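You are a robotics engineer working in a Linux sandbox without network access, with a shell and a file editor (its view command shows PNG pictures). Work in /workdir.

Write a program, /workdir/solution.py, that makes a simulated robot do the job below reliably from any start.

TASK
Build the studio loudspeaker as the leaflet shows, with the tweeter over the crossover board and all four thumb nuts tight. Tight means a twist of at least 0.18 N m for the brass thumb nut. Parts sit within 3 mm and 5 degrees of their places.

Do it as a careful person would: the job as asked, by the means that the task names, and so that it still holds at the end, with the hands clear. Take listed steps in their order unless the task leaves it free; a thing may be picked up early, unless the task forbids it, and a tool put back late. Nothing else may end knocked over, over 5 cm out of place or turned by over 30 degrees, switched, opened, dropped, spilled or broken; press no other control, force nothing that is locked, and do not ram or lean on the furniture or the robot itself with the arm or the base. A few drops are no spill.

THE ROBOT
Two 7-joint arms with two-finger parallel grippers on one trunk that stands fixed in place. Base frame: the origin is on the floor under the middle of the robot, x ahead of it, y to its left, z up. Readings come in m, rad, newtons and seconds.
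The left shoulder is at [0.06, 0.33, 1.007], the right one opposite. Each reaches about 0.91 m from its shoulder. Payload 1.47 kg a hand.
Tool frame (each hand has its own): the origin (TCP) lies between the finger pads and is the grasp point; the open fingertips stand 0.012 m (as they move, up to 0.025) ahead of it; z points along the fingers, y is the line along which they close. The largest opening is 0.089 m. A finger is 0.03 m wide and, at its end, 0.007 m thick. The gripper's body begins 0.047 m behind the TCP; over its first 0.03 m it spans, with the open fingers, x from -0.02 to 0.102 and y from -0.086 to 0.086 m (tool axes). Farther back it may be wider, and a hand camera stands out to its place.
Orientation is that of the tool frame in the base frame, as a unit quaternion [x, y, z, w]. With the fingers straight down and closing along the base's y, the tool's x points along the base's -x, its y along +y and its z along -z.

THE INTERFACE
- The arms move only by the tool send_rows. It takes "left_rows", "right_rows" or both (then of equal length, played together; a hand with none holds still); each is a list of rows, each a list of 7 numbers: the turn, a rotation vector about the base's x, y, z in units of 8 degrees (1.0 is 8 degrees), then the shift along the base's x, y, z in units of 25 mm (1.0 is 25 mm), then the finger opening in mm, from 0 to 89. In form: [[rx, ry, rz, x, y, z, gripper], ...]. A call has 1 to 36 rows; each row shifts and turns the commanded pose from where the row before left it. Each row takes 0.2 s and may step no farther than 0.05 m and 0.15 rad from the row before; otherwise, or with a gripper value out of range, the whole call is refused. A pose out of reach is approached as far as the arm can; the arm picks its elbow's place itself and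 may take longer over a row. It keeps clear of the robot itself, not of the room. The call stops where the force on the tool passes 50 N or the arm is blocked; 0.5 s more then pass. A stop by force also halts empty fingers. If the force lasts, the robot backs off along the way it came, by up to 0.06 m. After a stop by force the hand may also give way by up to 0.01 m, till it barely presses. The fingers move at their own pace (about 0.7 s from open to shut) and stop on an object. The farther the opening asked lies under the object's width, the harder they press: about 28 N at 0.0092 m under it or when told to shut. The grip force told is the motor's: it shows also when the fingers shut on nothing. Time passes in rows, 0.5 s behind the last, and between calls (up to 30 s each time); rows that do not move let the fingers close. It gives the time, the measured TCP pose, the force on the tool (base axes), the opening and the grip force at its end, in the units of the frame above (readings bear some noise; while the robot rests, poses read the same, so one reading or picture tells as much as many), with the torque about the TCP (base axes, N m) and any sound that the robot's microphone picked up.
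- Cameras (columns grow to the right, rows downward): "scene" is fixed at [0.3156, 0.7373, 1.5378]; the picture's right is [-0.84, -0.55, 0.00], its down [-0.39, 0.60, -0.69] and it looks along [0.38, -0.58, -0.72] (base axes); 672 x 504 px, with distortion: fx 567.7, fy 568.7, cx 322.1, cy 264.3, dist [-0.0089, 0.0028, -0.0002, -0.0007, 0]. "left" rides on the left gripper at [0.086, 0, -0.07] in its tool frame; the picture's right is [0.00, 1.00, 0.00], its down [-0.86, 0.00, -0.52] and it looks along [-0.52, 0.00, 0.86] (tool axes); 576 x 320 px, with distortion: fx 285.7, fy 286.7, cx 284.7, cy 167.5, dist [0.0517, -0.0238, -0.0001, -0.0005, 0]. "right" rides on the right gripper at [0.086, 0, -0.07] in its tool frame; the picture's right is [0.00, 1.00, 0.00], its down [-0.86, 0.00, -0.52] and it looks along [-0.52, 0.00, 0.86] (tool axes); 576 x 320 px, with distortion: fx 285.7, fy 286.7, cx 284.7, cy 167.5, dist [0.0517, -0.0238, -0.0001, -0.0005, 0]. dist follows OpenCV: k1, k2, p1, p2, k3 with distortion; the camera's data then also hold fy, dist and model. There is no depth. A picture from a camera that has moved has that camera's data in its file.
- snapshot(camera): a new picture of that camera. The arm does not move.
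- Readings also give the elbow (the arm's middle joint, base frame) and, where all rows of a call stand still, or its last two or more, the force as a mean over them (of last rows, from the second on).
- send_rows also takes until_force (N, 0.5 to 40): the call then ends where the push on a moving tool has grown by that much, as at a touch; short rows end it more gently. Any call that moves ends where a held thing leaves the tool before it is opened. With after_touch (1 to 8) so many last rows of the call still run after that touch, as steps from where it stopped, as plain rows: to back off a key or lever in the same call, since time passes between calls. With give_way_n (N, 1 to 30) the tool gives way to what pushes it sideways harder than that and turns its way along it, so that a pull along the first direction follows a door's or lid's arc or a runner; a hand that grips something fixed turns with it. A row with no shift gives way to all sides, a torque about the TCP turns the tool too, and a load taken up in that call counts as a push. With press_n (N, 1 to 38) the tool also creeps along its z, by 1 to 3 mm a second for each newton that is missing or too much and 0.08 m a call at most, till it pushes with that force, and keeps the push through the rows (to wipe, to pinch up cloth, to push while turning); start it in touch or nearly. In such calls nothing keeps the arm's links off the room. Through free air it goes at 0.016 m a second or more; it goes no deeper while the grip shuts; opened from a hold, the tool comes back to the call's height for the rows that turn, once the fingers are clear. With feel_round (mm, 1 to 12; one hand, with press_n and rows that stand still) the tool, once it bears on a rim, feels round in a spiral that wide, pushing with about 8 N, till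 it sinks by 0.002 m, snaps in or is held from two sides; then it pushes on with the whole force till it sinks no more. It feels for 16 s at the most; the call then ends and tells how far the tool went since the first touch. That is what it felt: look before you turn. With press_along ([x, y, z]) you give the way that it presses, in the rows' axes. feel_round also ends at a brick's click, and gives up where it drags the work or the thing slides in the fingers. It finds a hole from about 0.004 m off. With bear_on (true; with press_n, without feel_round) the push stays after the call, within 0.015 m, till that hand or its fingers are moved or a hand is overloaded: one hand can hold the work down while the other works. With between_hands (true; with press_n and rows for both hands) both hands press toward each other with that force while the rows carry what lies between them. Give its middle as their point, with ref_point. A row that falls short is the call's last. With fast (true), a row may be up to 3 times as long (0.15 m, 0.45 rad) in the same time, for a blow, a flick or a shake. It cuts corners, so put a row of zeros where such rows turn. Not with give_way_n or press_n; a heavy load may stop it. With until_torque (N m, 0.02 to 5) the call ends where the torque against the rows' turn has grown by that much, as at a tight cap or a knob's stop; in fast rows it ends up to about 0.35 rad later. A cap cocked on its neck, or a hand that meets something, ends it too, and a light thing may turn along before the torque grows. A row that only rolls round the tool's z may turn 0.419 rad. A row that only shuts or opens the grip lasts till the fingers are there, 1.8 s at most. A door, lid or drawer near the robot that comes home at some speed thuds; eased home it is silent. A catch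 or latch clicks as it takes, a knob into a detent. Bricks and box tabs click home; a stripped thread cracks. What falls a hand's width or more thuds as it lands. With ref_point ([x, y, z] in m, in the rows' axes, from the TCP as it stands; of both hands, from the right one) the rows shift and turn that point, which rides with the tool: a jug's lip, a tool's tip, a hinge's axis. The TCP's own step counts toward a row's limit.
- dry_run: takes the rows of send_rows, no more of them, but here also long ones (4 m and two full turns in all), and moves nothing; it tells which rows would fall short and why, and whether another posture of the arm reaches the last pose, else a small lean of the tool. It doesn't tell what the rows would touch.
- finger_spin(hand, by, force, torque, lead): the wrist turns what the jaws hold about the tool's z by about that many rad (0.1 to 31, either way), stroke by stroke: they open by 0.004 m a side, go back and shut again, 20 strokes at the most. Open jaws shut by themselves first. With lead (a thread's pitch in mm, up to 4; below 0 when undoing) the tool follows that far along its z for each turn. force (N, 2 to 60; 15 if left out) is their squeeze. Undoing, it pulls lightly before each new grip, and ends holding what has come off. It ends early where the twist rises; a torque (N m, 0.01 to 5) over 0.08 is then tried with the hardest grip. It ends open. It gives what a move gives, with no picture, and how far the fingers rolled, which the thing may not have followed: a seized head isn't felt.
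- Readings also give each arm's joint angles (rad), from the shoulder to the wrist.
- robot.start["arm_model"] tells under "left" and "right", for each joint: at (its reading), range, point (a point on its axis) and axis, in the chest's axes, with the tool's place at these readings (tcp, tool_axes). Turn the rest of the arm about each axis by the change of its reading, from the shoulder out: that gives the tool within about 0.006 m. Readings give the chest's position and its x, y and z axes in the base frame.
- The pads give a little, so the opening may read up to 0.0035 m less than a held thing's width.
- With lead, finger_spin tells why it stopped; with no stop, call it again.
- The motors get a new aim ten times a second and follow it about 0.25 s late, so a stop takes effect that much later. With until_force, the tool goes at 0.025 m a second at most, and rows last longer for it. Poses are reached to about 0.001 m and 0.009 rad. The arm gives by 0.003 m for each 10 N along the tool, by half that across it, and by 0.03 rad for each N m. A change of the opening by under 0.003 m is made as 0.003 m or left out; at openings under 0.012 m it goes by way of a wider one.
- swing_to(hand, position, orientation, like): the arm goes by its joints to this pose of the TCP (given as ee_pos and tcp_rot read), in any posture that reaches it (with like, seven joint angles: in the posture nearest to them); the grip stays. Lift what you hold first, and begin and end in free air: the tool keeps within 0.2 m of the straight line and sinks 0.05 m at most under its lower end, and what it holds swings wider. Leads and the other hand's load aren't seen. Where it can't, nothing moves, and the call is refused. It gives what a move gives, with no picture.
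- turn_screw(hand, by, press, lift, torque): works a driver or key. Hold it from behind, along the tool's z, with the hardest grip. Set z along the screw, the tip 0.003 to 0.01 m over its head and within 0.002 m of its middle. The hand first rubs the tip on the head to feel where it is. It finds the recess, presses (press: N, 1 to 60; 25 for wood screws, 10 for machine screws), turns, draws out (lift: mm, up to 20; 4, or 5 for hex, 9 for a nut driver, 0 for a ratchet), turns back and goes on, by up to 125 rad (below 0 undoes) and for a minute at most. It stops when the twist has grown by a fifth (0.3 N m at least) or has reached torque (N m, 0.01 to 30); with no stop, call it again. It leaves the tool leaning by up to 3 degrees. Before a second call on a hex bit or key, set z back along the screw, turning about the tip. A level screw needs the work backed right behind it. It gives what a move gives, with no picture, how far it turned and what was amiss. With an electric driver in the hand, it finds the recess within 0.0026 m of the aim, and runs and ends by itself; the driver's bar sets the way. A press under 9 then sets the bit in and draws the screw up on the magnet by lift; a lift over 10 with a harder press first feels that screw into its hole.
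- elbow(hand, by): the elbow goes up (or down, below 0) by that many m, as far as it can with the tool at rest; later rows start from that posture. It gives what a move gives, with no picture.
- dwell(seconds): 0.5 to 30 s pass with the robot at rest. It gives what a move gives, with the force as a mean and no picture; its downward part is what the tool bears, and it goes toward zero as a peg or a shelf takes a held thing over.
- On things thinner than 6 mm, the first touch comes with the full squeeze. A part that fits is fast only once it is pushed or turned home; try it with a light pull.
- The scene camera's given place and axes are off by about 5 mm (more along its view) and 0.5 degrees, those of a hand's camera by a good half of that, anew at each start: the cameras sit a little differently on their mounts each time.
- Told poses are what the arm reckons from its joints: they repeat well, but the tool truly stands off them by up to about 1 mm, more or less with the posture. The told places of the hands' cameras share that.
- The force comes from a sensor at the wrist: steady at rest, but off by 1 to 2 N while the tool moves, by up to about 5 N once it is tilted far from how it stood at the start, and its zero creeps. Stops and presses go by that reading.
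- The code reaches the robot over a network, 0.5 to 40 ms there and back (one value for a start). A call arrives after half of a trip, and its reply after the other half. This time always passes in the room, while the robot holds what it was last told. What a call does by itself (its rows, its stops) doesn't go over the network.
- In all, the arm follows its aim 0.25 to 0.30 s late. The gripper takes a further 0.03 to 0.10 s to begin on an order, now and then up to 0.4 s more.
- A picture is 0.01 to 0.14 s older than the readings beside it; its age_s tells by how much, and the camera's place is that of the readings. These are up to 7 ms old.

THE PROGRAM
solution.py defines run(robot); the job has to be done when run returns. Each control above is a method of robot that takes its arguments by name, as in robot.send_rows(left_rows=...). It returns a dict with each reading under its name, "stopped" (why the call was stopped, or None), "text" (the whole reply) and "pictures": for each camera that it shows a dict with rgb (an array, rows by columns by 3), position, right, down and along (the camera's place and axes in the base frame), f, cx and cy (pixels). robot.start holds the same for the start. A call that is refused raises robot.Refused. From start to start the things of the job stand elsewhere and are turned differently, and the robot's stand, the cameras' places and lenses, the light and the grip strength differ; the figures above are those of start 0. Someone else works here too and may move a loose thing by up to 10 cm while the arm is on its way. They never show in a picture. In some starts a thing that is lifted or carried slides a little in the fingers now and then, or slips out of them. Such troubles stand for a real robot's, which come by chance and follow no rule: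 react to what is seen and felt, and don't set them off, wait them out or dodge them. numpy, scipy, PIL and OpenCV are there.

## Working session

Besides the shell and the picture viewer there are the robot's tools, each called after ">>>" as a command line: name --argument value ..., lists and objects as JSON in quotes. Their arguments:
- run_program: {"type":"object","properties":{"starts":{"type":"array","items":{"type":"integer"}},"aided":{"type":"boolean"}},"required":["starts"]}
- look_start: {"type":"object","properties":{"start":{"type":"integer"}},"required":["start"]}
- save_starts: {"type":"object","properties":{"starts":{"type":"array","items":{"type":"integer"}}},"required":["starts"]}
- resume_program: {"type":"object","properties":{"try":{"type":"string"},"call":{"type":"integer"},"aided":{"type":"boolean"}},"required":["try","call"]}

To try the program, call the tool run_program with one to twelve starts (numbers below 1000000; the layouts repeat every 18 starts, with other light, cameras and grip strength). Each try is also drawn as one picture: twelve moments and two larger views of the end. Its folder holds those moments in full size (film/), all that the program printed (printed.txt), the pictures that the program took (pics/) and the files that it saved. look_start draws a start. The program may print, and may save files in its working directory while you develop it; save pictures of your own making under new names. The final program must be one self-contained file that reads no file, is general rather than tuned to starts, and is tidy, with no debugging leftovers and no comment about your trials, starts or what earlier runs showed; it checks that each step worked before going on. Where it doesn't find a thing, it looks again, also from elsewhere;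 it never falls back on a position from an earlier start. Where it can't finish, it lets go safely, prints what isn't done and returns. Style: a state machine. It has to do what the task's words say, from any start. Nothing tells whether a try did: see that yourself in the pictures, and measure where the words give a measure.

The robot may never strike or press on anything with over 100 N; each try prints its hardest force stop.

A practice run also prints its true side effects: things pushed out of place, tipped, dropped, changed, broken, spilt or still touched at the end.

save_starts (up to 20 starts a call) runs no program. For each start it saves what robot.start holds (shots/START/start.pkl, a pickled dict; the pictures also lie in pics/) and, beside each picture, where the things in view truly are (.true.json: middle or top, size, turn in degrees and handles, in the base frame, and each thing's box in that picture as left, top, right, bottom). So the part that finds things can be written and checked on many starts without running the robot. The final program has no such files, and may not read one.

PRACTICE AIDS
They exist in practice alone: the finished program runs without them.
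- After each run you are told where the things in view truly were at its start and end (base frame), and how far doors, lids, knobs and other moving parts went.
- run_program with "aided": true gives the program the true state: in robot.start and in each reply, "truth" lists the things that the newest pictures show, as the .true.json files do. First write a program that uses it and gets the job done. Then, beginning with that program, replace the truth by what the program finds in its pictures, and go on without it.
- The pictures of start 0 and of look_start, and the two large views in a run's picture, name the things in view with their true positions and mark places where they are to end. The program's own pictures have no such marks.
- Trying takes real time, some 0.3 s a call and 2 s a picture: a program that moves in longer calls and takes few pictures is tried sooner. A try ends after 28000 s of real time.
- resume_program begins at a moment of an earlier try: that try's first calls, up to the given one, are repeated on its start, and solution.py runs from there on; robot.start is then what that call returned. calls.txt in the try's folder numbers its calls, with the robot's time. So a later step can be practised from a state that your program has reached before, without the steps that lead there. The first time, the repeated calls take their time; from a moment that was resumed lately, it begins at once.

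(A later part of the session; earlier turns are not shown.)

```bash
cd /workdir && kill -- -$(cat /tmp/bash_jobs.1000/b45f9035f07e/pid); cat src/20_hand.py src/30_vision.py
```

```text
# ----------------------------------------------------------------- the hands

ROW_TURN, ROW_SHIFT, ROWS_PER_CALL = 8 * DEG, 0.025, 36
WIDE_OPEN = 0.089
CAMERA_MOUNT = np.array([0.086, 0.0, -0.07])
CAMERA_TILT = 31.2 * DEG
WRIST_BACK, WRIST_ASIDE, WRIST_REACH, WRIST_FOLD = 0.247, 0.076, 0.638, 0.30
LAST_STRETCH = 7 * MM    # what the arm can add to that when nearly straight
WRIST_ROLL = 140 * DEG
ELBOW_UP = [0.0, -0.2, 0.0, 2.0, 0.0, 1.33, 0.0]
MOST_TWIST = 0.8         # of the upper arm, which creeps from move to move and costs reach


def tip_ahead(opening):
    """How far the fingertips stand ahead of the TCP: they swing on 55 mm links."""
    return np.sqrt(0.055 ** 2 - (opening / 2 - 0.009) ** 2) - 0.030


@lru_cache
def hand_skin(opening):
    return np.vstack([solid.skin(8 * MM if solid.z1 > -0.07 else 14 * MM) for solid in hand_solids(opening)])


class Hand:
    """One arm: tracks its commanded pose and turns pose targets into rows."""

    def __init__(self, robot, side):
        self.robot, self.side = robot, side
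        self.sign = 1 if side == "left" else -1
        self.shoulder = np.add(robot.start["arm_model"][side]["point"][0], robot.start["chest position"])
        self.drawn_in = Pose(self.shoulder + (0.32, 0.08 * self.sign, 0.03), FINGERS_DOWN)
        self.parked = Pose(self.shoulder + (0.56, 0.13 * self.sign, 0.02), FINGERS_DOWN)
        self.readings = {}
        self.mount_error = np.zeros(6)
        self.balance = (0.0, 0.0, np.log(85))
        self.note(robot.start)
        self.aim, self.opening_aim = self.pose, self.opening

    def note(self, reply):
        prefix = self.side + "_"
        self.readings.update({k[len(prefix):]: v for k, v in reply.items() if k.startswith(prefix)})
        return reply

    @property
    def pose(self):
        return Pose(np.array(self.readings["ee_pos"]), Rotation.from_quat(self.readings["tcp_rot"]).as_matrix())

    @property
    def opening(self):
        return self.readings["opening"]

    @property
    def force(self):
        return np.array(self.readings["ft_force"])

    def roll(self, pose):
        """The wrist's turn at this pose, from the middle of its range."""
        return wrap(split_attitude(pose.R)[0] - bearing(pose.p - self.shoulder))

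    def wrist(self, pose):
        """Where the wrist's joints meet at this pose."""
        flange = pose.p - WRIST_BACK * pose.R[:, 2]
        outward = flange - self.shoulder
        outward -= (outward @ pose.R[:, 2]) * pose.R[:, 2]
        return flange - WRIST_ASIDE * outward / norm(outward)

    def spare_reach(self, pose):
        """How much farther the arm could stretch at this pose; below zero it can't take it."""
        stretch = norm(self.wrist(pose) - self.shoulder)
        return min(WRIST_REACH - stretch, stretch - WRIST_FOLD, 0.2 * (WRIST_ROLL - abs(self.roll(pose))))

    def hull(self, pose, opening):
        """The gripper, the wrist and the forearm as balls: their middles and radii."""
        skin, wrist = pose.apply(hand_skin(round(opening, 3))), self.wrist(pose)
        inward = (self.shoulder - wrist) / norm(self.shoulder - wrist)
        arm = [pose.p - back * pose.R[:, 2] for back in (0.17, 0.21, 0.25)] + [wrist + d * inward for d in (0, 0.06, 0.12)]
        return np.vstack([skin, arm]), np.r_[np.zeros(len(skin)), [0.045] * 3, [0.06] * 3]

    def nearest(self, pose):
        """The pose, drawn toward the shoulder as far as it takes to reach it."""
        while norm(self.wrist(pose) - self.shoulder) > WRIST_REACH:
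            pose = pose.shifted(-3 * MM * level(bearing(pose.p - self.shoulder)))
        return pose

    def downward(self, target):
        """The way to a target below: across first, then straight down."""
        return [target.at_height(max(self.aim.p[2], target.p[2])), target]

    def path(self, start, end, speed, spin):
        """Poses for one row each: eased, and turning the way that the wrist allows."""
        ends = [(bearing(pose.p - self.shoulder) + self.roll(pose), split_attitude(pose.R)[1]) for pose in (start, end)]
        (heading, lean), (to_heading, to_lean) = ends
        angle = np.hypot(to_heading - heading, norm(to_lean - lean))
        count = int(np.ceil(max(norm(end.p - start.p) / speed, angle / spin, 0.01)))
        steps = np.array([0.5] + [1.0] * (count - 1) + [0.5]) if count > 1 else np.ones(1)
        return [Pose(start.p + s * (end.p - start.p),
                     turn(lean + s * (to_lean - lean)) @ attitude(heading + s * (to_heading - heading)))
                for s in np.cumsum(steps) / steps.sum()]

    def play(self, poses, **options):
        """Sends one row for each pose. Returns why it was stopped, if it was."""
        for first in range(0, len(poses), ROWS_PER_CALL):
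            rows = []
            for pose in poses[first:first + ROWS_PER_CALL]:
                rows.append([*(turn_vector(pose.R @ self.aim.R.T) / ROW_TURN).tolist(),
                             *((pose.p - self.aim.p) / ROW_SHIFT).tolist(),
                             float(np.clip(self.opening_aim / MM, 0, 89))])
                self.aim = pose
            reply = self.note(self.robot.send_rows(**{self.side + "_rows": rows}, **options))
            if reply["stopped"] or "press_n" in options or "give_way_n" in options:
                self.aim = self.pose
                return reply["stopped"]
        return None

    def move(self, *targets, speed=0.04, spin=0.12, **options):
        poses, start = [], self.aim
        for target in targets:
            poses += self.path(start, target, speed, spin)
            start = target
        return self.play(poses, **options)

    def go(self, *targets, **options):
        """A move through free air, which has to arrive."""
        for way in (targets, targets[-1:]):
            stopped = self.move(*way, **options)
            miss, twist = self.pose.p - self.aim.p, turn_vector(self.pose.R @ self.aim.R.T)
            if not stopped and norm(miss) < 4 * MM and norm(twist) < 2 * DEG:
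                self.aim = self.aim.nudged(0.25 * np.r_[miss, twist])
                return
            trace("  missed", stopped, miss / MM, twist / DEG)  #D
            self.aim = self.pose
            if stopped or norm(miss) > 0.02:
                break
        raise Trouble(f"the {self.side} arm did not get where it was sent ({stopped or 'it fell short'})")

    def settle(self, target, within=0.4 * MM, **options):
        """Goes to the target and corrects until the reading agrees with it."""
        self.go(target, **options)
        for attempt in range(6):
            miss = np.r_[target.p - self.pose.p, turn_vector(target.R @ self.pose.R.T)]
            if norm(miss[:2]) < within * (1 + attempt / 6) and norm(miss[3:]) < 0.4 * DEG:
                return
            self.play([self.aim.nudged(0.7 * miss).raised(2 * MM), self.aim.nudged(0.7 * miss)])

    def lower(self, depth, force):
        """Creeps straight down until it touches something. Returns how much of the way is left."""
        start, z = self.aim, self.pose.p[2]
        count = int(np.ceil(depth / (1.3 * MM)))
        self.play([start.raised(-depth * (i + 1) / count) for i in range(count)], until_force=force)
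        return depth - (z - self.pose.p[2])

    def set_opening(self, opening):
        self.opening_aim = opening
        self.play([self.aim])

    def spin(self, angle, **options):
        """Turns what is between the fingers clockwise, stroke by stroke; they end open."""
        reply = self.note(self.robot.finger_spin(hand=self.side, by=float(angle), **options))
        self.aim, self.opening_aim = self.pose, self.opening
        return reply

    def unwind(self):
        """Rolls the wrist back to the middle of its range."""
        start, roll = self.aim, self.readings["joint angles"][-1]
        count = int(abs(roll) / 0.3) + 1
        self.play([Pose(start.p, start.R @ turn(self.sign * roll * (i + 1) / count * UP)) for i in range(count)])

    def straighten(self):
        """Takes the elbow-up posture, with the wrist in the middle of its range, well away from the bench."""
        quaternion = Rotation.from_matrix(self.drawn_in.R).as_quat()
        self.note(self.robot.swing_to(hand=self.side, position=self.drawn_in.p.tolist(),
                                      orientation=quaternion.tolist(), like=ELBOW_UP))
        self.aim = self.pose

    def picture(self):
        reply = self.note(self.robot.snapshot(camera=self.side))
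        return Picture(reply["pictures"][self.side], self)


# -------------------------------------------------------------------- vision

BOARD_GREEN = np.log([0.70, 0.86])   # red and blue against green on the kit board
GAMMA = 2.2                          # edges are placed in linear light, where blur does not shift them
EDGE_STRENGTH = 0.035                # the weakest step in log colour, for each pixel, that counts as an edge


def soft(value, edge, width):
    return np.clip(0.5 + (value - edge) / (2 * width), 0, 1)


def unhidden(eye, points, bodies, grow=-0.3 * MM):
    """Which points can be seen from `eye` past these bodies."""
    clear = np.ones(len(points), bool)
    for pose, solids in bodies:
        ends = pose.local(eye), pose.local(points)
        for solid in solids:
            enter, leave = solid.crossing(*ends, grow)
            clear &= (enter >= leave) | (enter > 1) | (leave < 0)
    return clear


class Picture:
    """A picture of a hand's camera, with the hand's pose at that moment."""

    def __init__(self, data, hand):
        self.data, self.hand = data, hand
        self.tool, self.fingers = hand.pose, (hand.pose, hand_solids(hand.opening)[:12])
        axes = np.column_stack([data["right"], data["down"], data["along"]])
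        self.told = Pose(np.array(data["position"], float), Rotation.from_matrix(axes).as_matrix())
        rgb = np.asarray(data["rgb"], np.float32)
        self.size = np.array(rgb.shape[1::-1])
        self.tones = cv2.GaussianBlur((rgb + 0.35 * np.median(rgb) + 5) ** GAMMA, (0, 0), 0.6)
        self.smooth = np.log(cv2.GaussianBlur(rgb, (0, 0), 0.9) + 1.5)
        self.colours = None
        self.load = []           # the body of what the hand holds, where it hides other things
        self.free = 1 - self.shade([self.fingers], 4)

    @property
    def camera(self):
        error = self.hand.mount_error
        return self.told @ Pose(error[:3], turn(error[3:]))

    def project(self, points):
        data, local = self.data, self.camera.local(points)
        depth = np.maximum(local[..., 2], 1e-3)
        x, y = np.clip(local[..., 0] / depth, -1.6, 1.6), np.clip(local[..., 1] / depth, -1.2, 1.2)
        k1, k2, p1, p2, k3 = data["dist"]
        r2 = x * x + y * y
        radial = 1 + r2 * (k1 + r2 * (k2 + r2 * k3))
        return np.stack([data["f"] * (x * radial + 2 * p1 * x * y + p2 * (r2 + 2 * x * x)) + data["cx"],
                         data["fy"] * (y * radial + p1 * (r2 + 2 * y * y) + 2 * p2 * x * y) + data["cy"]], -1)

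    def shade(self, bodies, grow):
        """The pixels that these bodies cover, grown by so many."""
        mask = np.zeros(self.size[::-1], np.float32)
        for pose, solids in bodies:
            for solid in solids:
                pixels = self.project(pose.apply(solid.rims()[:, :3]))
                cv2.fillConvexPoly(mask, cv2.convexHull(pixels.round().astype(np.int32)), 1)
        return cv2.dilate(mask, np.ones((2 * grow + 1, 2 * grow + 1)))

    def shows(self, points, screens=(), border=4):
        """Which points lie in the picture, hidden neither by the fingers nor by the bodies in `screens`."""
        pixels = self.project(points)
        seen = ((pixels > border) & (pixels < self.size - 1 - border)).all(-1)
        seen[seen] = (unhidden(self.camera.p, points[seen], [*screens, *self.load])
                      & unhidden(self.camera.p, points[seen], [self.fingers], 1.2 * MM))
        return seen

    def colour(self, name):
        """How much each pixel belongs to a colour class, judged against the green of the kit board."""
        if self.colours is None:
            light = self.smooth.mean(-1)
            red, blue = self.smooth[..., 0] - self.smooth[..., 1], self.smooth[..., 2] - self.smooth[..., 1]
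            green = (red < -0.12) & (red > -0.7) & (blue < 0.06) & (red + blue < -0.22)
            if green.mean() > 0.03:
                self.hand.balance = (np.median(red[green]) - BOARD_GREEN[0], np.median(blue[green]) - BOARD_GREEN[1],
                                     np.percentile(light[green], 65))
            red, blue, light = (a - b for a, b in zip((red, blue, light), self.hand.balance))
            warm, brass = soft(red, 0.04, 0.08), soft(-blue, 0.75, 0.12)
            steel = soft(blue, 0.0, 0.06) * soft(red, -0.4, 0.08) * soft(-red, -0.08, 0.06)
            self.colours = {
                "board": soft(-red, 0.24, 0.06) * soft(red, -0.65, 0.1) * soft(-blue, 0.03, 0.06),
                "circuit": soft(-red, 0.68, 0.12),
                "brass": brass * soft(red, -0.1, 0.1) * soft(-red, -0.45, 0.1),
                "wood": warm * soft(-blue, 0.18, 0.08) * (1 - brass),
                "white": soft(-np.hypot(red + 0.09, blue + 0.02), -0.14, 0.05) * soft(light, 0.33, 0.12),
                "slate": steel * soft(-light, -0.3, 0.12) * soft(light, -1.15, 0.15),
                "dark": steel * soft(-light, 0.45, 0.15),
                "black": soft(-light, 1.0, 0.2)}
        return self.colours[name].astype(np.float32)

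    def edges(self, kind, pose, screens):
        """The edge samples of a thing that this picture should show, in the thing's frame."""
        eye = pose.local(self.camera.p)
        samples = [np.zeros((0, 6)), *kind.marks]
        outlined = kind.solids if kind.outline is None else kind.outline
        if outlined:
            outline = np.vstack([edge for solid in outlined for edge in (solid.rims(), solid.flanks(eye))])
            for solid in outlined:
                enter, leave = solid.crossing(eye, outline[:, :3], -0.15 * MM)
                outline = outline[enter >= leave]
            samples.append(outline)
        samples = np.vstack(samples)
        samples = samples[unhidden(eye, samples[:, :3], [(UPRIGHT, kind.solids)])]
        if eye[2] > kind.height + 0.6 * norm(eye[:2]):
            sunk = np.vstack([np.zeros((0, 6)), *kind.sunk_marks])
            raised = [solid for solid in kind.solids if solid.side_distance(sunk).min(initial=1) > 0]
            samples = np.vstack([samples, sunk[unhidden(eye, sunk[:, :3], [(UPRIGHT, raised)])]])
        for wall in kind.walls:      # a wall that faces the camera shows its lower edge too
            sight = eye - wall[:, :3]
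            facing = np.cross(sight, wall[:, 3:])[:, 2] / norm(sight[:, :2])
            samples = np.vstack([samples, wall, wall[facing > 0.35] * (1, 1, 0, 1, 1, 1)])
        return samples[self.shows(pose.apply(samples[:, :3]), screens)]

    def find_edges(self, points, tangents, span):
        """Looks across each expected edge for the real one: its pixel, its normal and whether there is one."""
        pixels = self.project(points)
        along = self.project(points + 1e-4 * tangents) - pixels
        along /= norm(along)[:, None] + 1e-12
        across = along[:, ::-1] * (1, -1)
        offsets = np.arange(-span - 1, span + 1.01, 0.5)
        profile = 0
        for aside in (-1, 0, 1):
            at = ((pixels + aside * along)[:, None] + offsets[:, None] * across[:, None]).astype(np.float32)
            profile = profile + cv2.remap(self.tones, at[..., 0], at[..., 1], cv2.INTER_CUBIC,
                                          borderMode=cv2.BORDER_REPLICATE).clip(1)
        step, offsets = profile[:, 2:] - profile[:, :-2], offsets[1:-1]
        slope = norm(step / profile.mean(1, keepdims=True))
        contrast = norm(step / (GAMMA * profile[:, 1:-1]))[:, 1:-1]
        contrast *= (slope[:, 1:-1] >= slope[:, :-2]) & (slope[:, 1:-1] >= slope[:, 2:])
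        rows, best = np.arange(len(pixels)), np.argmax(contrast * np.exp(-(offsets[1:-1] / span) ** 2), 1)
        before, top, after = (slope[rows, best + k] for k in range(3))
        offset = offsets[best + 1] + 0.25 * np.clip((before - after) / np.minimum(before - 2 * top + after, -1e-9), -1, 1)
        found = contrast[rows, best] > np.maximum(EDGE_STRENGTH, 0.2 * contrast.max(1))
        return pixels + offset[:, None] * across, across, found


ON_A_SURFACE = np.array([0.02, 0.02, 1e-5, 1e-5, 1e-5, 0.3])


@dataclass
class Fit:
    pose: Pose
    quality: float       # the share of the expected edges that were found in place
    worst: float         # the same in the picture that agrees least
    count: int           # how many edge samples should have been in view


def fit_edges(kind, pose, pictures, freedom=ON_A_SURFACE, axes=np.eye(3), screens=(), spans=(7, 5, 3, 2, 2),
              calibrate=False):
    """Moves a thing's model onto its edges in the pictures.

    `freedom` tells how far it may be off, along and about `axes`. With `calibrate`, the error
    of the camera's mount is solved for as well.
    """
    hand = pictures[0].hand
    scale = np.r_[freedom, [0.003] * 3, [0.006] * 3] if calibrate else np.asarray(freedom, float)
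    pivot = pose @ UPRIGHT.shifted(kind.middle)

    def moved(x):
        change = x * scale
        if calibrate:
            hand.mount_error = change[6:]
        return pivot.nudged(np.r_[axes @ change[:3], axes @ change[3:6]]) @ pivot.inverse() @ pose

    def misses(x):
        now = moved(x)
        return np.concatenate([((picture.project(now.apply(points)) - pixels) * across).sum(1)
                               for picture, points, pixels, across in matches])

    x = np.zeros(len(scale))
    if calibrate:
        x[6:] = hand.mount_error / scale[6:]
    for span in spans:
        now, matches, counts = moved(x), [], []
        for picture in pictures:
            samples = picture.edges(kind, now, screens)
            if len(samples):
                counts.append(len(samples))
                pixels, across, found = picture.find_edges(now.apply(samples[:, :3]), samples[:, 3:] @ now.R.T, span)
                matches.append((picture, samples[found, :3], pixels[found], across[found]))
        if sum(len(match[1]) for match in matches) < 8:
            return Fit(pose, 0.0, 0.0, sum(counts))
        for _ in range(4):
            miss = misses(x)
            slopes = np.stack([(misses(x + 1e-4 * unit) - miss) / 1e-4 for unit in np.eye(len(x))], 1)
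            weighted = slopes.T / (1 + (miss / (0.25 * span)) ** 2) / kind.blur ** 2
            x = x - np.linalg.solve(weighted @ slopes + np.eye(len(x)), weighted @ miss + x)
    now = moved(x)
    if not kind.symmetry:
        now = now @ Pose.flat(0, 0, 0, -turn_vector(pose.R.T @ now.R)[2])
    agreeing = np.split(np.abs(misses(x)) < 0.8, np.cumsum([len(match[1]) for match in matches])[:-1])
    hits, counts = np.array([part.sum() for part in agreeing]), np.array(counts)
    return Fit(now, hits.sum() / counts.sum(), (hits / counts)[counts >= min(20, counts.max())].min(), counts.sum())


class Overhead:
    """Pictures laid onto level planes over a stretch of the bench, to find things by their colours."""

    def __init__(self, pictures, centre, reach, cell, screens=()):
        self.pictures, self.cell, self.screens = pictures, cell, screens
        self.grid = np.stack(np.meshgrid(*[np.arange(c - r, c + r, cell) for c, r in zip(centre, reach)],
                                         indexing="ij"), -1)

    def views(self, colour, z):
        """For each picture: how much each cell has the colour, and how well the picture shows the cell."""
        points = np.dstack([self.grid, np.full(self.grid.shape[:2], z)])
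        for picture in self.pictures:
            at, sight = picture.project(points).astype(np.float32), picture.camera.p - points
            share, free = (cv2.remap(image, at, None, cv2.INTER_LINEAR)
                           for image in (picture.colour(colour), picture.free))
            free[free > 0] *= unhidden(picture.camera.p, points[free > 0], self.screens)
            yield share, free * (sight[..., 2] / norm(sight)).astype(np.float32) ** 6

    def plane(self, colour, z):
        shares, weights = map(np.array, zip(*self.views(colour, z)))
        return (shares * weights).sum(0) / (weights.sum(0) + 1e-6), (weights.sum(0) > 1e-3).astype(np.float32)

    def disagreement(self, colour, z):
        """How much the pictures differ about this colour if it lies at this height."""
        shares, weights = map(np.array, zip(*self.views(colour, z)))
        mean = (shares * weights).sum(0) / (weights.sum(0) + 1e-6)
        return (weights * (shares - mean) ** 2).sum() / ((weights * shares).sum() + 1e-6)

    def candidates(self, kind, floor, count=3, least=0.45):
        """The likeliest poses of a thing that stands at the height `floor`, best first."""
        half = int((kind.radius + 0.02) / self.cell) + 2
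        steps = np.arange(-half, half + 1) * self.cell
        stencil = np.stack(np.meshgrid(steps, steps, [0.0], indexing="ij"), -1)[:, :, 0]
        yaws = np.arange(0, kind.symmetry, 1.6 * self.cell / kind.radius) if kind.symmetry else [0.0]
        maps = [self.plane(patch.colour, floor + patch.z) for patch in kind.patches]
        best, best_yaw = np.zeros(self.grid.shape[:2]), np.zeros(self.grid.shape[:2])
        for yaw in yaws:
            local, score = stencil @ turn(yaw * UP), 1.0
            for patch, (share, seen) in zip(kind.patches, maps):
                mask = np.any([s.side_distance(local) < 0 for s in patch.inside], 0)
                for solid in patch.outside:
                    mask &= solid.side_distance(local) > 0
                mask = mask.astype(np.float32) / mask.sum()
                agree = cv2.filter2D(share if patch.present else seen - share, -1, mask, borderType=cv2.BORDER_CONSTANT)
                shown = cv2.filter2D(seen, -1, mask, borderType=cv2.BORDER_CONSTANT)
                unseen = 0.3 if patch.present else 0.6
                score = score * np.clip((agree + 0.25 * unseen * (1 - shown)) / (0.25 + 0.75 * shown), 0, 1)
            best_yaw = np.where(score > best, yaw, best_yaw)
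            best = np.maximum(best, score)
        found = []
        for _ in range(count):
            at = np.unravel_index(np.argmax(best), best.shape)
            if best[at] ** (2 / len(maps)) < least:
                break
            found.append((best[at] ** (2 / len(maps)), Pose.flat(*self.grid[at], floor, wrap(best_yaw[at]))))
            best[norm(self.grid - self.grid[at]) < min(1.5 * kind.radius, 0.03)] = 0
        return found
```

```bash
cd /workdir && cat src/40_bench.py src/50_plan.py
```

```text
# ------------------------------------------------------- what lies on the bench

ENOUGH_ROOM = 12 * MM
LEAST_CONFIDENCE = 0.42      # colour score times edge quality, for a thing to count as found
PLATE_RISER = 16 * MM


class Bench:
    """Where each thing of the kit lies, as far as it is known."""

    def __init__(self):
        self.board, self.cabinet = Thing(KIT_BOARD), Thing(CABINET)
        self.parts = [Thing(kind) for kind in LEAFLET_ORDER]

    def part(self, kind):
        return next(part for part in self.parts if part.kind is kind)

    @property
    def loose(self):
        return [part for part in self.parts if not part.seat]

    @property
    def movable(self):
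        """The loose parts that can be put anywhere on the board."""
        return [part for part in self.loose if part.kind not in PLATES]

    @property
    def missing(self):
        return [thing for thing in (self.cabinet, *self.loose) if not thing.pose]

    def seats(self, kind):
        """The free places of this sort of part, in the cabinet's frame."""
        taken = [part.seat for part in self.parts]
        return [seat for seat in (NUT_SEATS if kind is NUT else [kind.seat]) if seat not in taken]

    def put_cabinet(self, pose):
        self.cabinet.pose = Pose.flat(*pose.p, pose.yaw)
        for part in self.parts:
            if part.seat:
                part.pose = self.cabinet.pose @ part.seat

    def seat(self, part, seat):
        part.seat, part.pose, part.gap = seat, self.cabinet.pose @ seat, THREAD_LENGTH * (part.kind is NUT)

    def imagined(self, thing, pose, cabinet_pose, when_due=True):
        """A copy of the bench and of a part in it, with both put elsewhere and, if asked, the earlier steps done."""
        other, index = Bench(), self.parts.index(thing)
        other.board, other.parts = self.board, [replace(part) for part in self.parts]
        for part in other.parts[:LEAFLET_ORDER.index(thing.kind) * when_due]:
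            part.seat = part.kind.seat
        other.put_cabinet(cabinet_pose)
        other.parts[index].pose = pose
        return other, other.parts[index]

    def things(self, *ignore):
        return [thing for thing in (self.cabinet, *self.parts) if thing.pose and thing not in ignore]

    def bodies(self, *ignore):
        """All that stands up from the board."""
        return [(self.board.pose, KIT_BOARD.solids[1:]), *self.screens(*ignore)]

    def screens(self, *ignore):
        """The things that can hide others in a picture."""
        return [thing.body() for thing in self.things(*ignore)]

    def room(self, points, radii, *ignore):
        """How far these balls keep from everything, up to what is enough. They may come nearer to the board."""
        over = min((solid.distance(self.board.pose.local(points)) - radii).min() for solid in (TABLE, KIT_BOARD.solids[0]))
        least = min(ENOUGH_ROOM, 6 * (over - 1.2 * MM))
        for pose, solids in self.bodies(*ignore):
            local = pose.local(points)
            size = max(np.hypot(abs(s.x) + s.hx, abs(s.y) + s.hy) + s.r for s in solids) + ENOUGH_ROOM
            near = (local[:, 2] - radii < max(s.z1 for s in solids) + ENOUGH_ROOM) & (norm(local[:, :2]) - radii < size)
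            if near.any():
                least = min(least, *((solid.distance(local[near]) - radii[near]).min() for solid in solids))
        return least

    def rise_needed(self, points, radii, *ignore):
        """How far these balls have to be raised to have enough room over all that is under them."""
        rise = self.board.pose.p[2] - (points[:, 2] - radii).min()
        for pose, solids in self.bodies(*ignore):
            local = pose.local(points)
            for solid in solids:
                over = solid.side_distance(local) < radii + ENOUGH_ROOM
                rise = (solid.z1 - local[:, 2] + radii)[over].max(initial=rise)
        return rise + ENOUGH_ROOM

    def floor(self, point):
        """The height of the board, or of the table beside it, under a point."""
        on_board = KIT_BOARD.solids[0].side_distance(self.board.pose.local(point)) < 0
        return self.board.pose.p[2] + (0 if on_board else TABLE.z1)

    def top(self, point):
        """The height of the uppermost thing under a point."""
        tops = [pose.p[2] + solid.z1 for pose, solids in self.bodies() for solid in solids
                if solid.side_distance(pose.local(point)) < 0]
        return max([self.floor(point), *tops])

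    def stand(self, kind, point):
        """The height at which a thing's foot rests here."""
        return self.floor(point) + (PLATE_RISER if kind in PLATES else 0)

    @property
    def safe_height(self):
        """A height over everything on the bench."""
        return self.board.pose.p[2] + CABINET.height + 0.019

    def sightings(self, thing, pictures, centre, reach):
        """The places where the pictures show a thing of this sort that is not accounted for, best first."""
        kind, others = thing.kind, self.things(thing)
        screens = [other.body() for other in others if other is self.cabinet]
        overhead = Overhead(pictures, centre, reach, np.clip(kind.radius / 16, 2 * MM, 5 * MM), screens)
        found = []
        for score, guess in overhead.candidates(kind, self.stand(kind, self.board.pose.p), 8 if kind is NUT else 3):
            if any(other.covers(guess.p) for other in others):
                continue
            top = guess.p + kind.patches[0].z * UP
            views = sorted((picture for picture in pictures if picture.shows(top[None], border=-20)[0]),
                           key=lambda picture: norm((picture.camera.p - top)[:2]))[:3] or pictures[:3]
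            sight = top - views[0].camera.p
            guess = guess.shifted(sight / sight[2] * (self.stand(kind, guess.p) - guess.p[2]))
            fit = max((fit_edges(kind, guess @ rest, views, screens=self.screens(thing))
                       for rest in kind.rests), key=lambda fit: fit.quality)
            trace("  sighting", kind.name, fit.pose.p, round(fit.pose.tilt / DEG), round(score, 2), round(fit.quality, 2))  #D
            if score * fit.quality > LEAST_CONFIDENCE:
                found.append((score * fit.quality, fit.pose))
        return [pose for _, pose in sorted(found, key=lambda entry: -entry[0])]

    def search(self, pictures):
        """Looks for all missing things, the big ones first."""
        for kind in sorted({thing.kind for thing in self.missing}, key=lambda kind: -kind.radius):
            lost = [thing for thing in self.missing if thing.kind is kind]
            poses = self.sightings(lost[0], pictures, self.board.pose.p + (0.025, 0, 0), (0.24, 0.55))
            for thing, pose in zip(lost, poses):
                thing.pose = pose


# ------------------------------------------------------------------ planning

HEADINGS = np.arange(0, 360, 15) * DEG
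LEANS = np.array([0, 8, -8, 16, -16, 24, -24, 28, 32, -32, 36, 40, 48, 58]) * DEG     # the extremes are a right angle apart
SMALL_LEANS = LEANS[np.abs(LEANS) < 25 * DEG]
LEAST_ROOM, GOOD_ROOM = 1.5 * MM, 5 * MM
MOST_EASE = GOOD_ROOM + 0.15 * ENOUGH_ROOM
RELEASE_PLAY, OVER_THE_FLOOR = 7 * MM, 2.5 * MM


@dataclass
class Move:
    """One hand takes a thing and brings it somewhere."""
    hand: Hand
    thing: Thing
    grip: Grip
    grasp: Pose                  # the tool in the thing's frame
    lean: float
    ease: float = 0.0
    target: Pose = None
    seat: Pose = None            # set if the target is a place in the cabinet
    route: tuple = ()            # the poses that the cabinet is slid through
    held: bool = False


def under_pad(lean):
    """How far the corners of a leaning finger reach below the middle of its pad."""
    return max(PAD_DEPTH * np.cos(lean) + 10 * MM * abs(np.sin(lean)), FINGER_HALF_WIDTH * MM * abs(np.sin(lean)))


def grasps(bench, thing, grip, lean):
    """Tool poses in the thing's frame, with the fingers closing about level and leaning by `lean`."""
    axes = thing.pose @ grip.pose
    any_heading = HEADINGS if abs(axes.R[2, 2]) > np.cos(8 * DEG) else bearing(axes.R[2]) + LENGTHWAYS
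    for heading in grip.headings or any_heading:
        across = axes.R @ level(heading + np.pi / 2)
        facing = bearing(across) - np.pi / 2
        R = turn(np.arcsin(np.clip(across[2], -1, 1)) * level(facing)) @ attitude(facing, lean, facing)
        slant = np.arccos(np.clip(-R[:, 2] @ axes.R[:, 2], -1, 1))
        rise = max(under_pad(slant) - grip.ledge, 0)
        if abs(across[2]) < 0.45 and rise < 6.5 * MM and (slant < np.pi / 2 or np.isinf(grip.ledge)):
            pad = axes.p + rise * axes.R[:, 2]
            if lean > 20 * DEG and bench.floor(pad - 0.025 * level(facing)) > bench.floor(pad):
                pad += 7 * MM * R[:, 0]      # the fingers pass over the board's edge
            pad[2] = max(pad[2], bench.floor(pad) + OVER_THE_FLOOR + under_pad(lean))
            yield thing.pose.inverse() @ Pose(pad - (tip_ahead(grip.width) - PAD_DEPTH) * R[:, 2], R)


def nut_grip(hand, pose):
    """The tool's pose for turning a nut, with the wrist in the middle of its range."""
    return Pose(pose.apply(NUT.middle) + UP * (tip_ahead(NUT.grips[0].width) - PAD_DEPTH),
                attitude(bearing(pose.p - hand.shoulder)))


def lowest(move, pose):
    """The height of the lowest point of the fingers and the held thing, with that at `pose`."""
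    return min((pose @ move.grasp).apply(hand_skin(move.grip.width))[:, 2].min(), pose.apply(move.thing.kind.rims)[:, 2].min())


def lifted(bench, move, pose):
    """The tool's pose over `pose` at which the thing and the fingers pass over everything."""
    return (pose @ move.grasp).raised(max(bench.safe_height - lowest(move, pose), 0.02))


def low_way(bench, move, target):
    """Tool poses that carry the held thing to the target no higher than what lies on the way demands."""
    hand, start = move.hand, move.hand.aim
    way = hand.path(start, target.at_height(start.p[2]), 0.015, 0.1)
    way, needed = [start, *map(hand.nearest, way[:-1]), way[-1]], []
    for tool in way:
        points, radii = hand.hull(tool, move.grip.width)
        load = (tool @ move.grasp.inverse()).apply(move.thing.kind.rims)
        needed.append(tool.p[2] + bench.rise_needed(np.vstack([points, load]), np.r_[radii, 0 * load[:, 0]], move.thing))
    needed[0], needed[-1] = max(needed[0], start.p[2]), max(needed[-1], target.p[2])
    hill = np.minimum(np.maximum.accumulate(needed), np.maximum.accumulate(needed[::-1])[::-1])
    rows_apart = np.abs(np.arange(len(way))[:, None] - np.arange(len(way)))
    heights = (hill - 0.018 * np.maximum(rows_apart - 1, 0)).max(1)
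    return [tool.at_height(z) for tool, z in zip(way, heights)]


def viewpoints(bench, hand, point, count):
    """Tool poses, over everything, from which the hand's camera sees a point from sides as different as may be."""
    options = []
    for heading, lean in product(HEADINGS[::2], (0, CAMERA_TILT, 50 * DEG)):
        R = attitude(heading, lean, bearing(point - hand.shoulder))
        sight, tool = R @ (-np.sin(CAMERA_TILT), 0, np.cos(CAMERA_TILT)), Pose(point - R @ CAMERA_MOUNT, R)
        if sight[2] < -0.72:
            too_low = bench.safe_height - tool.apply(hand_skin(WIDE_OPEN))[:, 2].min()
            tool = tool.shifted(-sight * max(too_low / -sight[2], 0.17))
            in_sight = unhidden(tool.apply(CAMERA_MOUNT), point[None], [bench.cabinet.body()])[0]
            if in_sight and hand.spare_reach(tool) > 0 and bench.board.pose.local(tool.p)[0] < 0.17:
                options.append((sight, tool))
    chosen = sorted(options, key=lambda option: option[0][2])[:1]
    while 0 < len(chosen) < min(count, len(options)):
        chosen.append(max(options, key=lambda option: min(norm(option[0] - sight) for sight, _ in chosen)))
    return sorted((tool for _, tool in chosen), key=hand.roll)


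def room_at(bench, move, pose, play):
    """The least of the arm's spare reach and the hand's clearance, holding the thing at this pose."""
    hand, tool = move.hand, pose @ move.grasp
    reach = hand.spare_reach(tool)
    if reach > -LAST_STRETCH:
        reach = min(reach, hand.spare_reach(lifted(bench, move, pose)))
    reach = LEAST_ROOM + 0.4 * (reach + LAST_STRETCH)
    if reach < LEAST_ROOM:
        return reach
    if move.grip.headings and (move.thing is bench.cabinet or move.seat and pose is not move.thing.pose):
        return min(reach, ENOUGH_ROOM)      # these have but one grip, and it suits their places
    return min(reach, bench.room(*hand.hull(tool, move.grip.width + play), move.thing))


def ease_at(bench, move, pose, play):
    """How well a hold at this pose suits: roomy, upright, with the wrist unwound and the thing in the camera's view."""
    room, tool = room_at(bench, move, pose, play), pose @ move.grasp
    if room < LEAST_ROOM:
        return -np.inf
    eye, points = (bench.cabinet.pose.local(p) for p in (tool.raised(0.03).apply(CAMERA_MOUNT), pose.p[None]))
    enter, leave = CABINET_BULK.crossing(eye, points, 5 * MM)
    hidden = enter[0] < min(leave[0], 1) and not bench.cabinet.covers(pose.p)
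    return (min(room, GOOD_ROOM) + 0.15 * room - 7 * MM * norm(split_attitude(tool.R)[1])
            - 0.5 * MM * move.hand.roll(tool) ** 2 - 2.5 * MM * hidden)


def pick_ups(bench, hands, thing, grips, leans):
    """The ways to take a thing, the easiest first."""
    found = []
    for grip, lean, hand in product(grips, leans, hands):
        moves = [Move(hand, thing, grip, grasp, lean) for grasp in grasps(bench, thing, grip, lean)]
        for move in moves:
            failures = sum(norm(turn_vector(R.T @ thing.pose.R @ move.grasp.R)) < 20 * DEG for R in thing.failed)
            move.ease = ease_at(bench, move, thing.pose, grip.play) - 4 * MM * failures
        moves = sorted((move for move in moves if move.ease > -np.inf), key=lambda move: -move.ease)
        found += moves if thing.kind.symmetry or thing.pose.tilt > 8 * DEG else moves[:1]
    return sorted(found, key=lambda move: -move.ease)


def can_pick(bench, hands, thing, leans, room):
    return any(room_at(bench, Move(hand, thing, grip, grasp, lean), thing.pose, grip.play) > room
               for lean, grip, hand in product(leans, thing.kind.grips, hands) for grasp in grasps(bench, thing, grip, lean))


def best_move(bench, picks, targets):
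    """The easiest way to go from one of the pick-ups to one of its targets."""
    best, least = None, -np.inf
    for pick in picks:
        for target in targets(pick) if pick.ease + MOST_EASE > least else ():
            ease = pick.ease + ease_at(bench, pick, target, RELEASE_PLAY)
            if ease > least:
                best, least = replace(pick, target=target, ease=ease), ease
    return best


def turned(kind, pose):
    """All the poses in which a thing fills the same place."""
    yaws = np.arange(0, 6, kind.symmetry) if kind.symmetry else HEADINGS
    return [pose @ Pose.flat(0, 0, 0, yaw) for yaw in yaws]


def plan_fitting(bench, hands, thing):
    """A move straight into the cabinet."""
    most = thing.kind.most_slant * DEG
    leans = LEANS[np.abs(np.abs(LEANS) - thing.pose.tilt) < most]
    picks = [pick for pick in pick_ups(bench, hands, thing, thing.kind.grips[:1], leans)
             if -pick.grasp.R[2, 2] > np.cos(most)]
    moves = (best_move(bench, [replace(pick, seat=seat) for pick in picks],
                       lambda pick: turned(thing.kind, bench.cabinet.pose @ seat)) for seat in bench.seats(thing.kind))
    return first(moves)


def standings(move, spot, tilt):
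    """The poses in which the held thing can be stood on a spot at this tilt."""
    kind, across = move.thing.kind, move.grasp.R[:, 1]
    if abs(across[2]) > 0.7:
        ups = [level(bearing(-move.grasp.R[:, 2]))] * (tilt == 90)
    else:
        ups = [np.cos(tilt * DEG) * UP + np.sin(tilt * DEG) * level(bearing(across) + side) for side in CROSSWAYS]
    for up in ups[:2 if tilt % 180 else 1]:
        R = Rotation.align_vectors([UP, (0, 1, 0)], [up, across], [1e6, 1])[0].as_matrix()
        heading, lean = split_attitude(R @ move.grasp.R)
        if LEANS.min() - 4 * DEG < lean @ level(heading - np.pi / 2) < LEANS.max() + 4 * DEG:
            for yaw in HEADINGS:
                pose = kind.stood(turn(yaw * UP) @ R).shifted(spot)
                finger = (pose @ move.grasp).apply(hand_skin(move.grip.width))[:, 2].min()
                yield pose.raised(np.clip(spot[2] + OVER_THE_FLOOR - finger, 0, 4 * MM))


def free_spots(bench, thing, keep_clear=()):
    """Spots on the board with room for a thing, the roomiest and nearest first."""
    board, size = bench.board.pose, thing.kind.radius
    grid = np.stack(np.meshgrid(np.arange(-0.155, 0.08, 0.015), np.arange(-0.42, 0.43, 0.015), [0.0]), -1).reshape(-1, 3)
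    spots = board.apply(grid)
    room = np.minimum(-3 * KIT_BOARD.solids[0].side_distance(grid) - 1.5 * size, 0.06 + size)
    for pose, solids in [*bench.bodies(thing), *keep_clear]:
        for solid in solids:
            room = np.minimum(room, solid.side_distance(pose.local(spots)) - 0.25 * solid.z1)
    room -= size
    merit = room - 0.05 * norm(spots - thing.middle) - 0.05 * np.abs(spots[:, 1]) - 0.3 * np.maximum(grid[:, 0], 0)
    chosen = []
    for index in np.argsort(-merit):
        if room[index] > 5 * MM and all(norm(spots[index] - spot) > 0.04 for spot in chosen):
            chosen.append(spots[index])
    return chosen[:10]


def plan_relay(bench, hands, thing, keep_clear=(), cabinet_pose=None):
    """A move to a free spot from which a part can go on: upright, or as much nearer to it as one grip allows."""
    picks = pick_ups(bench, hands, thing, thing.kind.grips, LEANS)
    makeshift = None
    for tilt in (tilt for tilt in thing.kind.tilts if tilt < thing.pose.tilt / DEG + 35):
        for spot in free_spots(bench, thing, keep_clear):
            move = best_move(bench, picks, lambda pick: standings(pick, spot, tilt))
            if move and can_go_on(hands, *bench.imagined(thing, move.target, cabinet_pose or bench.cabinet.pose)):
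                return move
            makeshift = makeshift or move
    return makeshift


def can_go_on(hands, bench, thing):
    if thing.pose.tilt < 8 * DEG:
        return plan_fitting(bench, hands, thing)
    spot = np.r_[thing.middle[:2], bench.floor(thing.middle)]
    tilts = [tilt for tilt in thing.kind.tilts if tilt < thing.pose.tilt / DEG - 20]
    return best_move(bench, pick_ups(bench, hands, thing, thing.kind.grips, LEANS),
                     lambda pick: (pose for tilt in tilts for pose in standings(pick, spot, tilt)))


def plan_unblocking(bench, hands, thing):
    """Takes a neighbour away from a part that the hands can't get at."""
    keep_clear = [(Pose.flat(*thing.middle), (drum(100, 0, 0),))]
    neighbours = sorted((part for part in bench.movable if part is not thing), key=lambda part: norm(part.middle - thing.middle))
    return first(plan_relay(bench, hands, part, keep_clear) for part in neighbours
                 if norm(part.middle - thing.middle) < 0.09 + part.kind.radius)


def stud_reach(hands, cabinet_pose):
    """The spare reach at the worst of the studs, for the hand that is better placed there."""
    over = [cabinet_pose.apply(seat.p) + 0.055 * UP for seat in NUT_SEATS]
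    return min(max(hand.spare_reach(Pose(point, FINGERS_DOWN)) for hand in hands) for point in over)


def sweep(route):
    """The cabinet's poses, closely spaced, along a route."""
    return [Pose(a.p + share * (b.p - a.p), b.R) for a, b in zip(route, route[1:])
            for share in np.linspace(0, 1, 2 + int(norm(b.p - a.p) / 0.015))]


def gap(body, poses):
    """How near the cabinet comes to a body while it passes through these poses."""
    pose, solids = body
    rim = pose.apply(np.vstack([solid.rims()[::2, :3] for solid in solids]))
    return min(CABINET_BULK.side_distance(at.local(rim)).min() for at in poses)


def plan_slide(bench, hands):
    """Finds where the cabinet should stand, so that every stud and every loose part can be reached.

    Returns the route there and the parts that lie in the way, or None if it stands well as it is.
    """
    start, board = bench.cabinet.pose, bench.board.pose
    fixed = [(board, KIT_BOARD.solids[1:]), *(bench.part(kind).body() for kind in PLATES)]
    far = [part for part in bench.movable if part.middle[0] > start.p[0]]
    near = [part for part in bench.movable if part not in far]

    def stranded(parts, pose, leans, room):
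        futures = [(part, *bench.imagined(part, part.pose, pose, part in near)) for part in parts]
        return [part for part, then, copy in futures if not can_pick(then, hands, copy, leans, room)]

    if stud_reach(hands, start) > 0 and not stranded(far, start, LEANS, LEAST_ROOM):
        return None
    options, here = [], board.local(start.p)
    least_gap = min(5 * MM, *(gap(body, [start]) for body in fixed)) - 1e-6
    for x, y in product(np.arange(-0.095, 0.06, 0.008), np.arange(-0.16, 0.161, 0.008)):
        end = Pose.flat(*board.apply((x, y, 0))[:2], start.p[2], start.yaw)
        reach = stud_reach(hands, end)
        if reach < 4 * MM or min(gap(body, [end]) for body in fixed) < 5 * MM:
            continue
        for aside in (y, here[1], np.clip(y, -0.035, 0.035)):
            route = [start, *(Pose(np.r_[board.apply((u, aside, 0))[:2], start.p[2]], start.R) for u in (here[0], x)), end]
            poses = sweep(route)
            if min(gap(body, poses) for body in fixed) > least_gap:
                in_way = [part for part in near if gap(part.body(), poses) < 6 * MM or gap(part.body(), [end]) < 18 * MM]
                options.append((0.03 * len(in_way) + 0.3 * norm(end.p - start.p) - min(reach, 0.02), route, in_way))
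                break
    options.sort(key=lambda option: option[0])
    tried = []
    for _, route, in_way in options:
        if all(norm(route[-1].p - place) > 0.015 for place in tried):
            if not stranded(far, route[-1], LEANS, 3 * MM):
                break
            tried.append(route[-1].p)
    else:
        if not options or stud_reach(hands, start) > 0:
            return None
        _, route, in_way = options[0]
    close = [part for part in near if part not in in_way and gap(part.body(), route[-1:]) < 0.06]
    return route, in_way + stranded(close, route[-1], SMALL_LEANS, 3 * MM)


def plan_next(bench, hands):
    """The next move: the leaflet's steps in their order, with room made for them where it lacks."""
    due = [part for part in bench.loose if part.kind is bench.loose[0].kind]
    slide = None if bench.part(BAFFLE).seat else plan_slide(bench, hands)
    if not slide:
        cabinet = bench.cabinet.pose
        behind = [part for part in bench.movable if part.middle[0] > cabinet.p[0] + 0.07
                  and not can_go_on(hands, *bench.imagined(part, part.pose, cabinet))]
        fittings = filter(None, (plan_fitting(bench, hands, part) for part in due))
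        return (first(plan_relay(bench, hands, part) for part in behind)
                or max(fittings, key=lambda move: move.ease, default=None)
                or first(plan(bench, hands, part) for plan in (plan_relay, plan_unblocking) for part in due))
    route, in_way = slide
    if not in_way:
        picks = pick_ups(bench, hands, bench.cabinet, CABINET.grips, [0])
        return best_move(bench, [replace(pick, route=route) for pick in picks], lambda pick: route[-1:])
    keep_clear = [(pose, (CABINET_BULK,)) for pose in sweep(route)]
    goes_in_first = any(part.kind in (BLOCK, CROSSOVER) for part in in_way)
    return (goes_in_first and plan_fitting(bench, hands, due[0])
            or first(plan_relay(bench, hands, part, keep_clear, route[-1]) for part in in_way)
            or first(plan_unblocking(bench, hands, part) for part in in_way))
```

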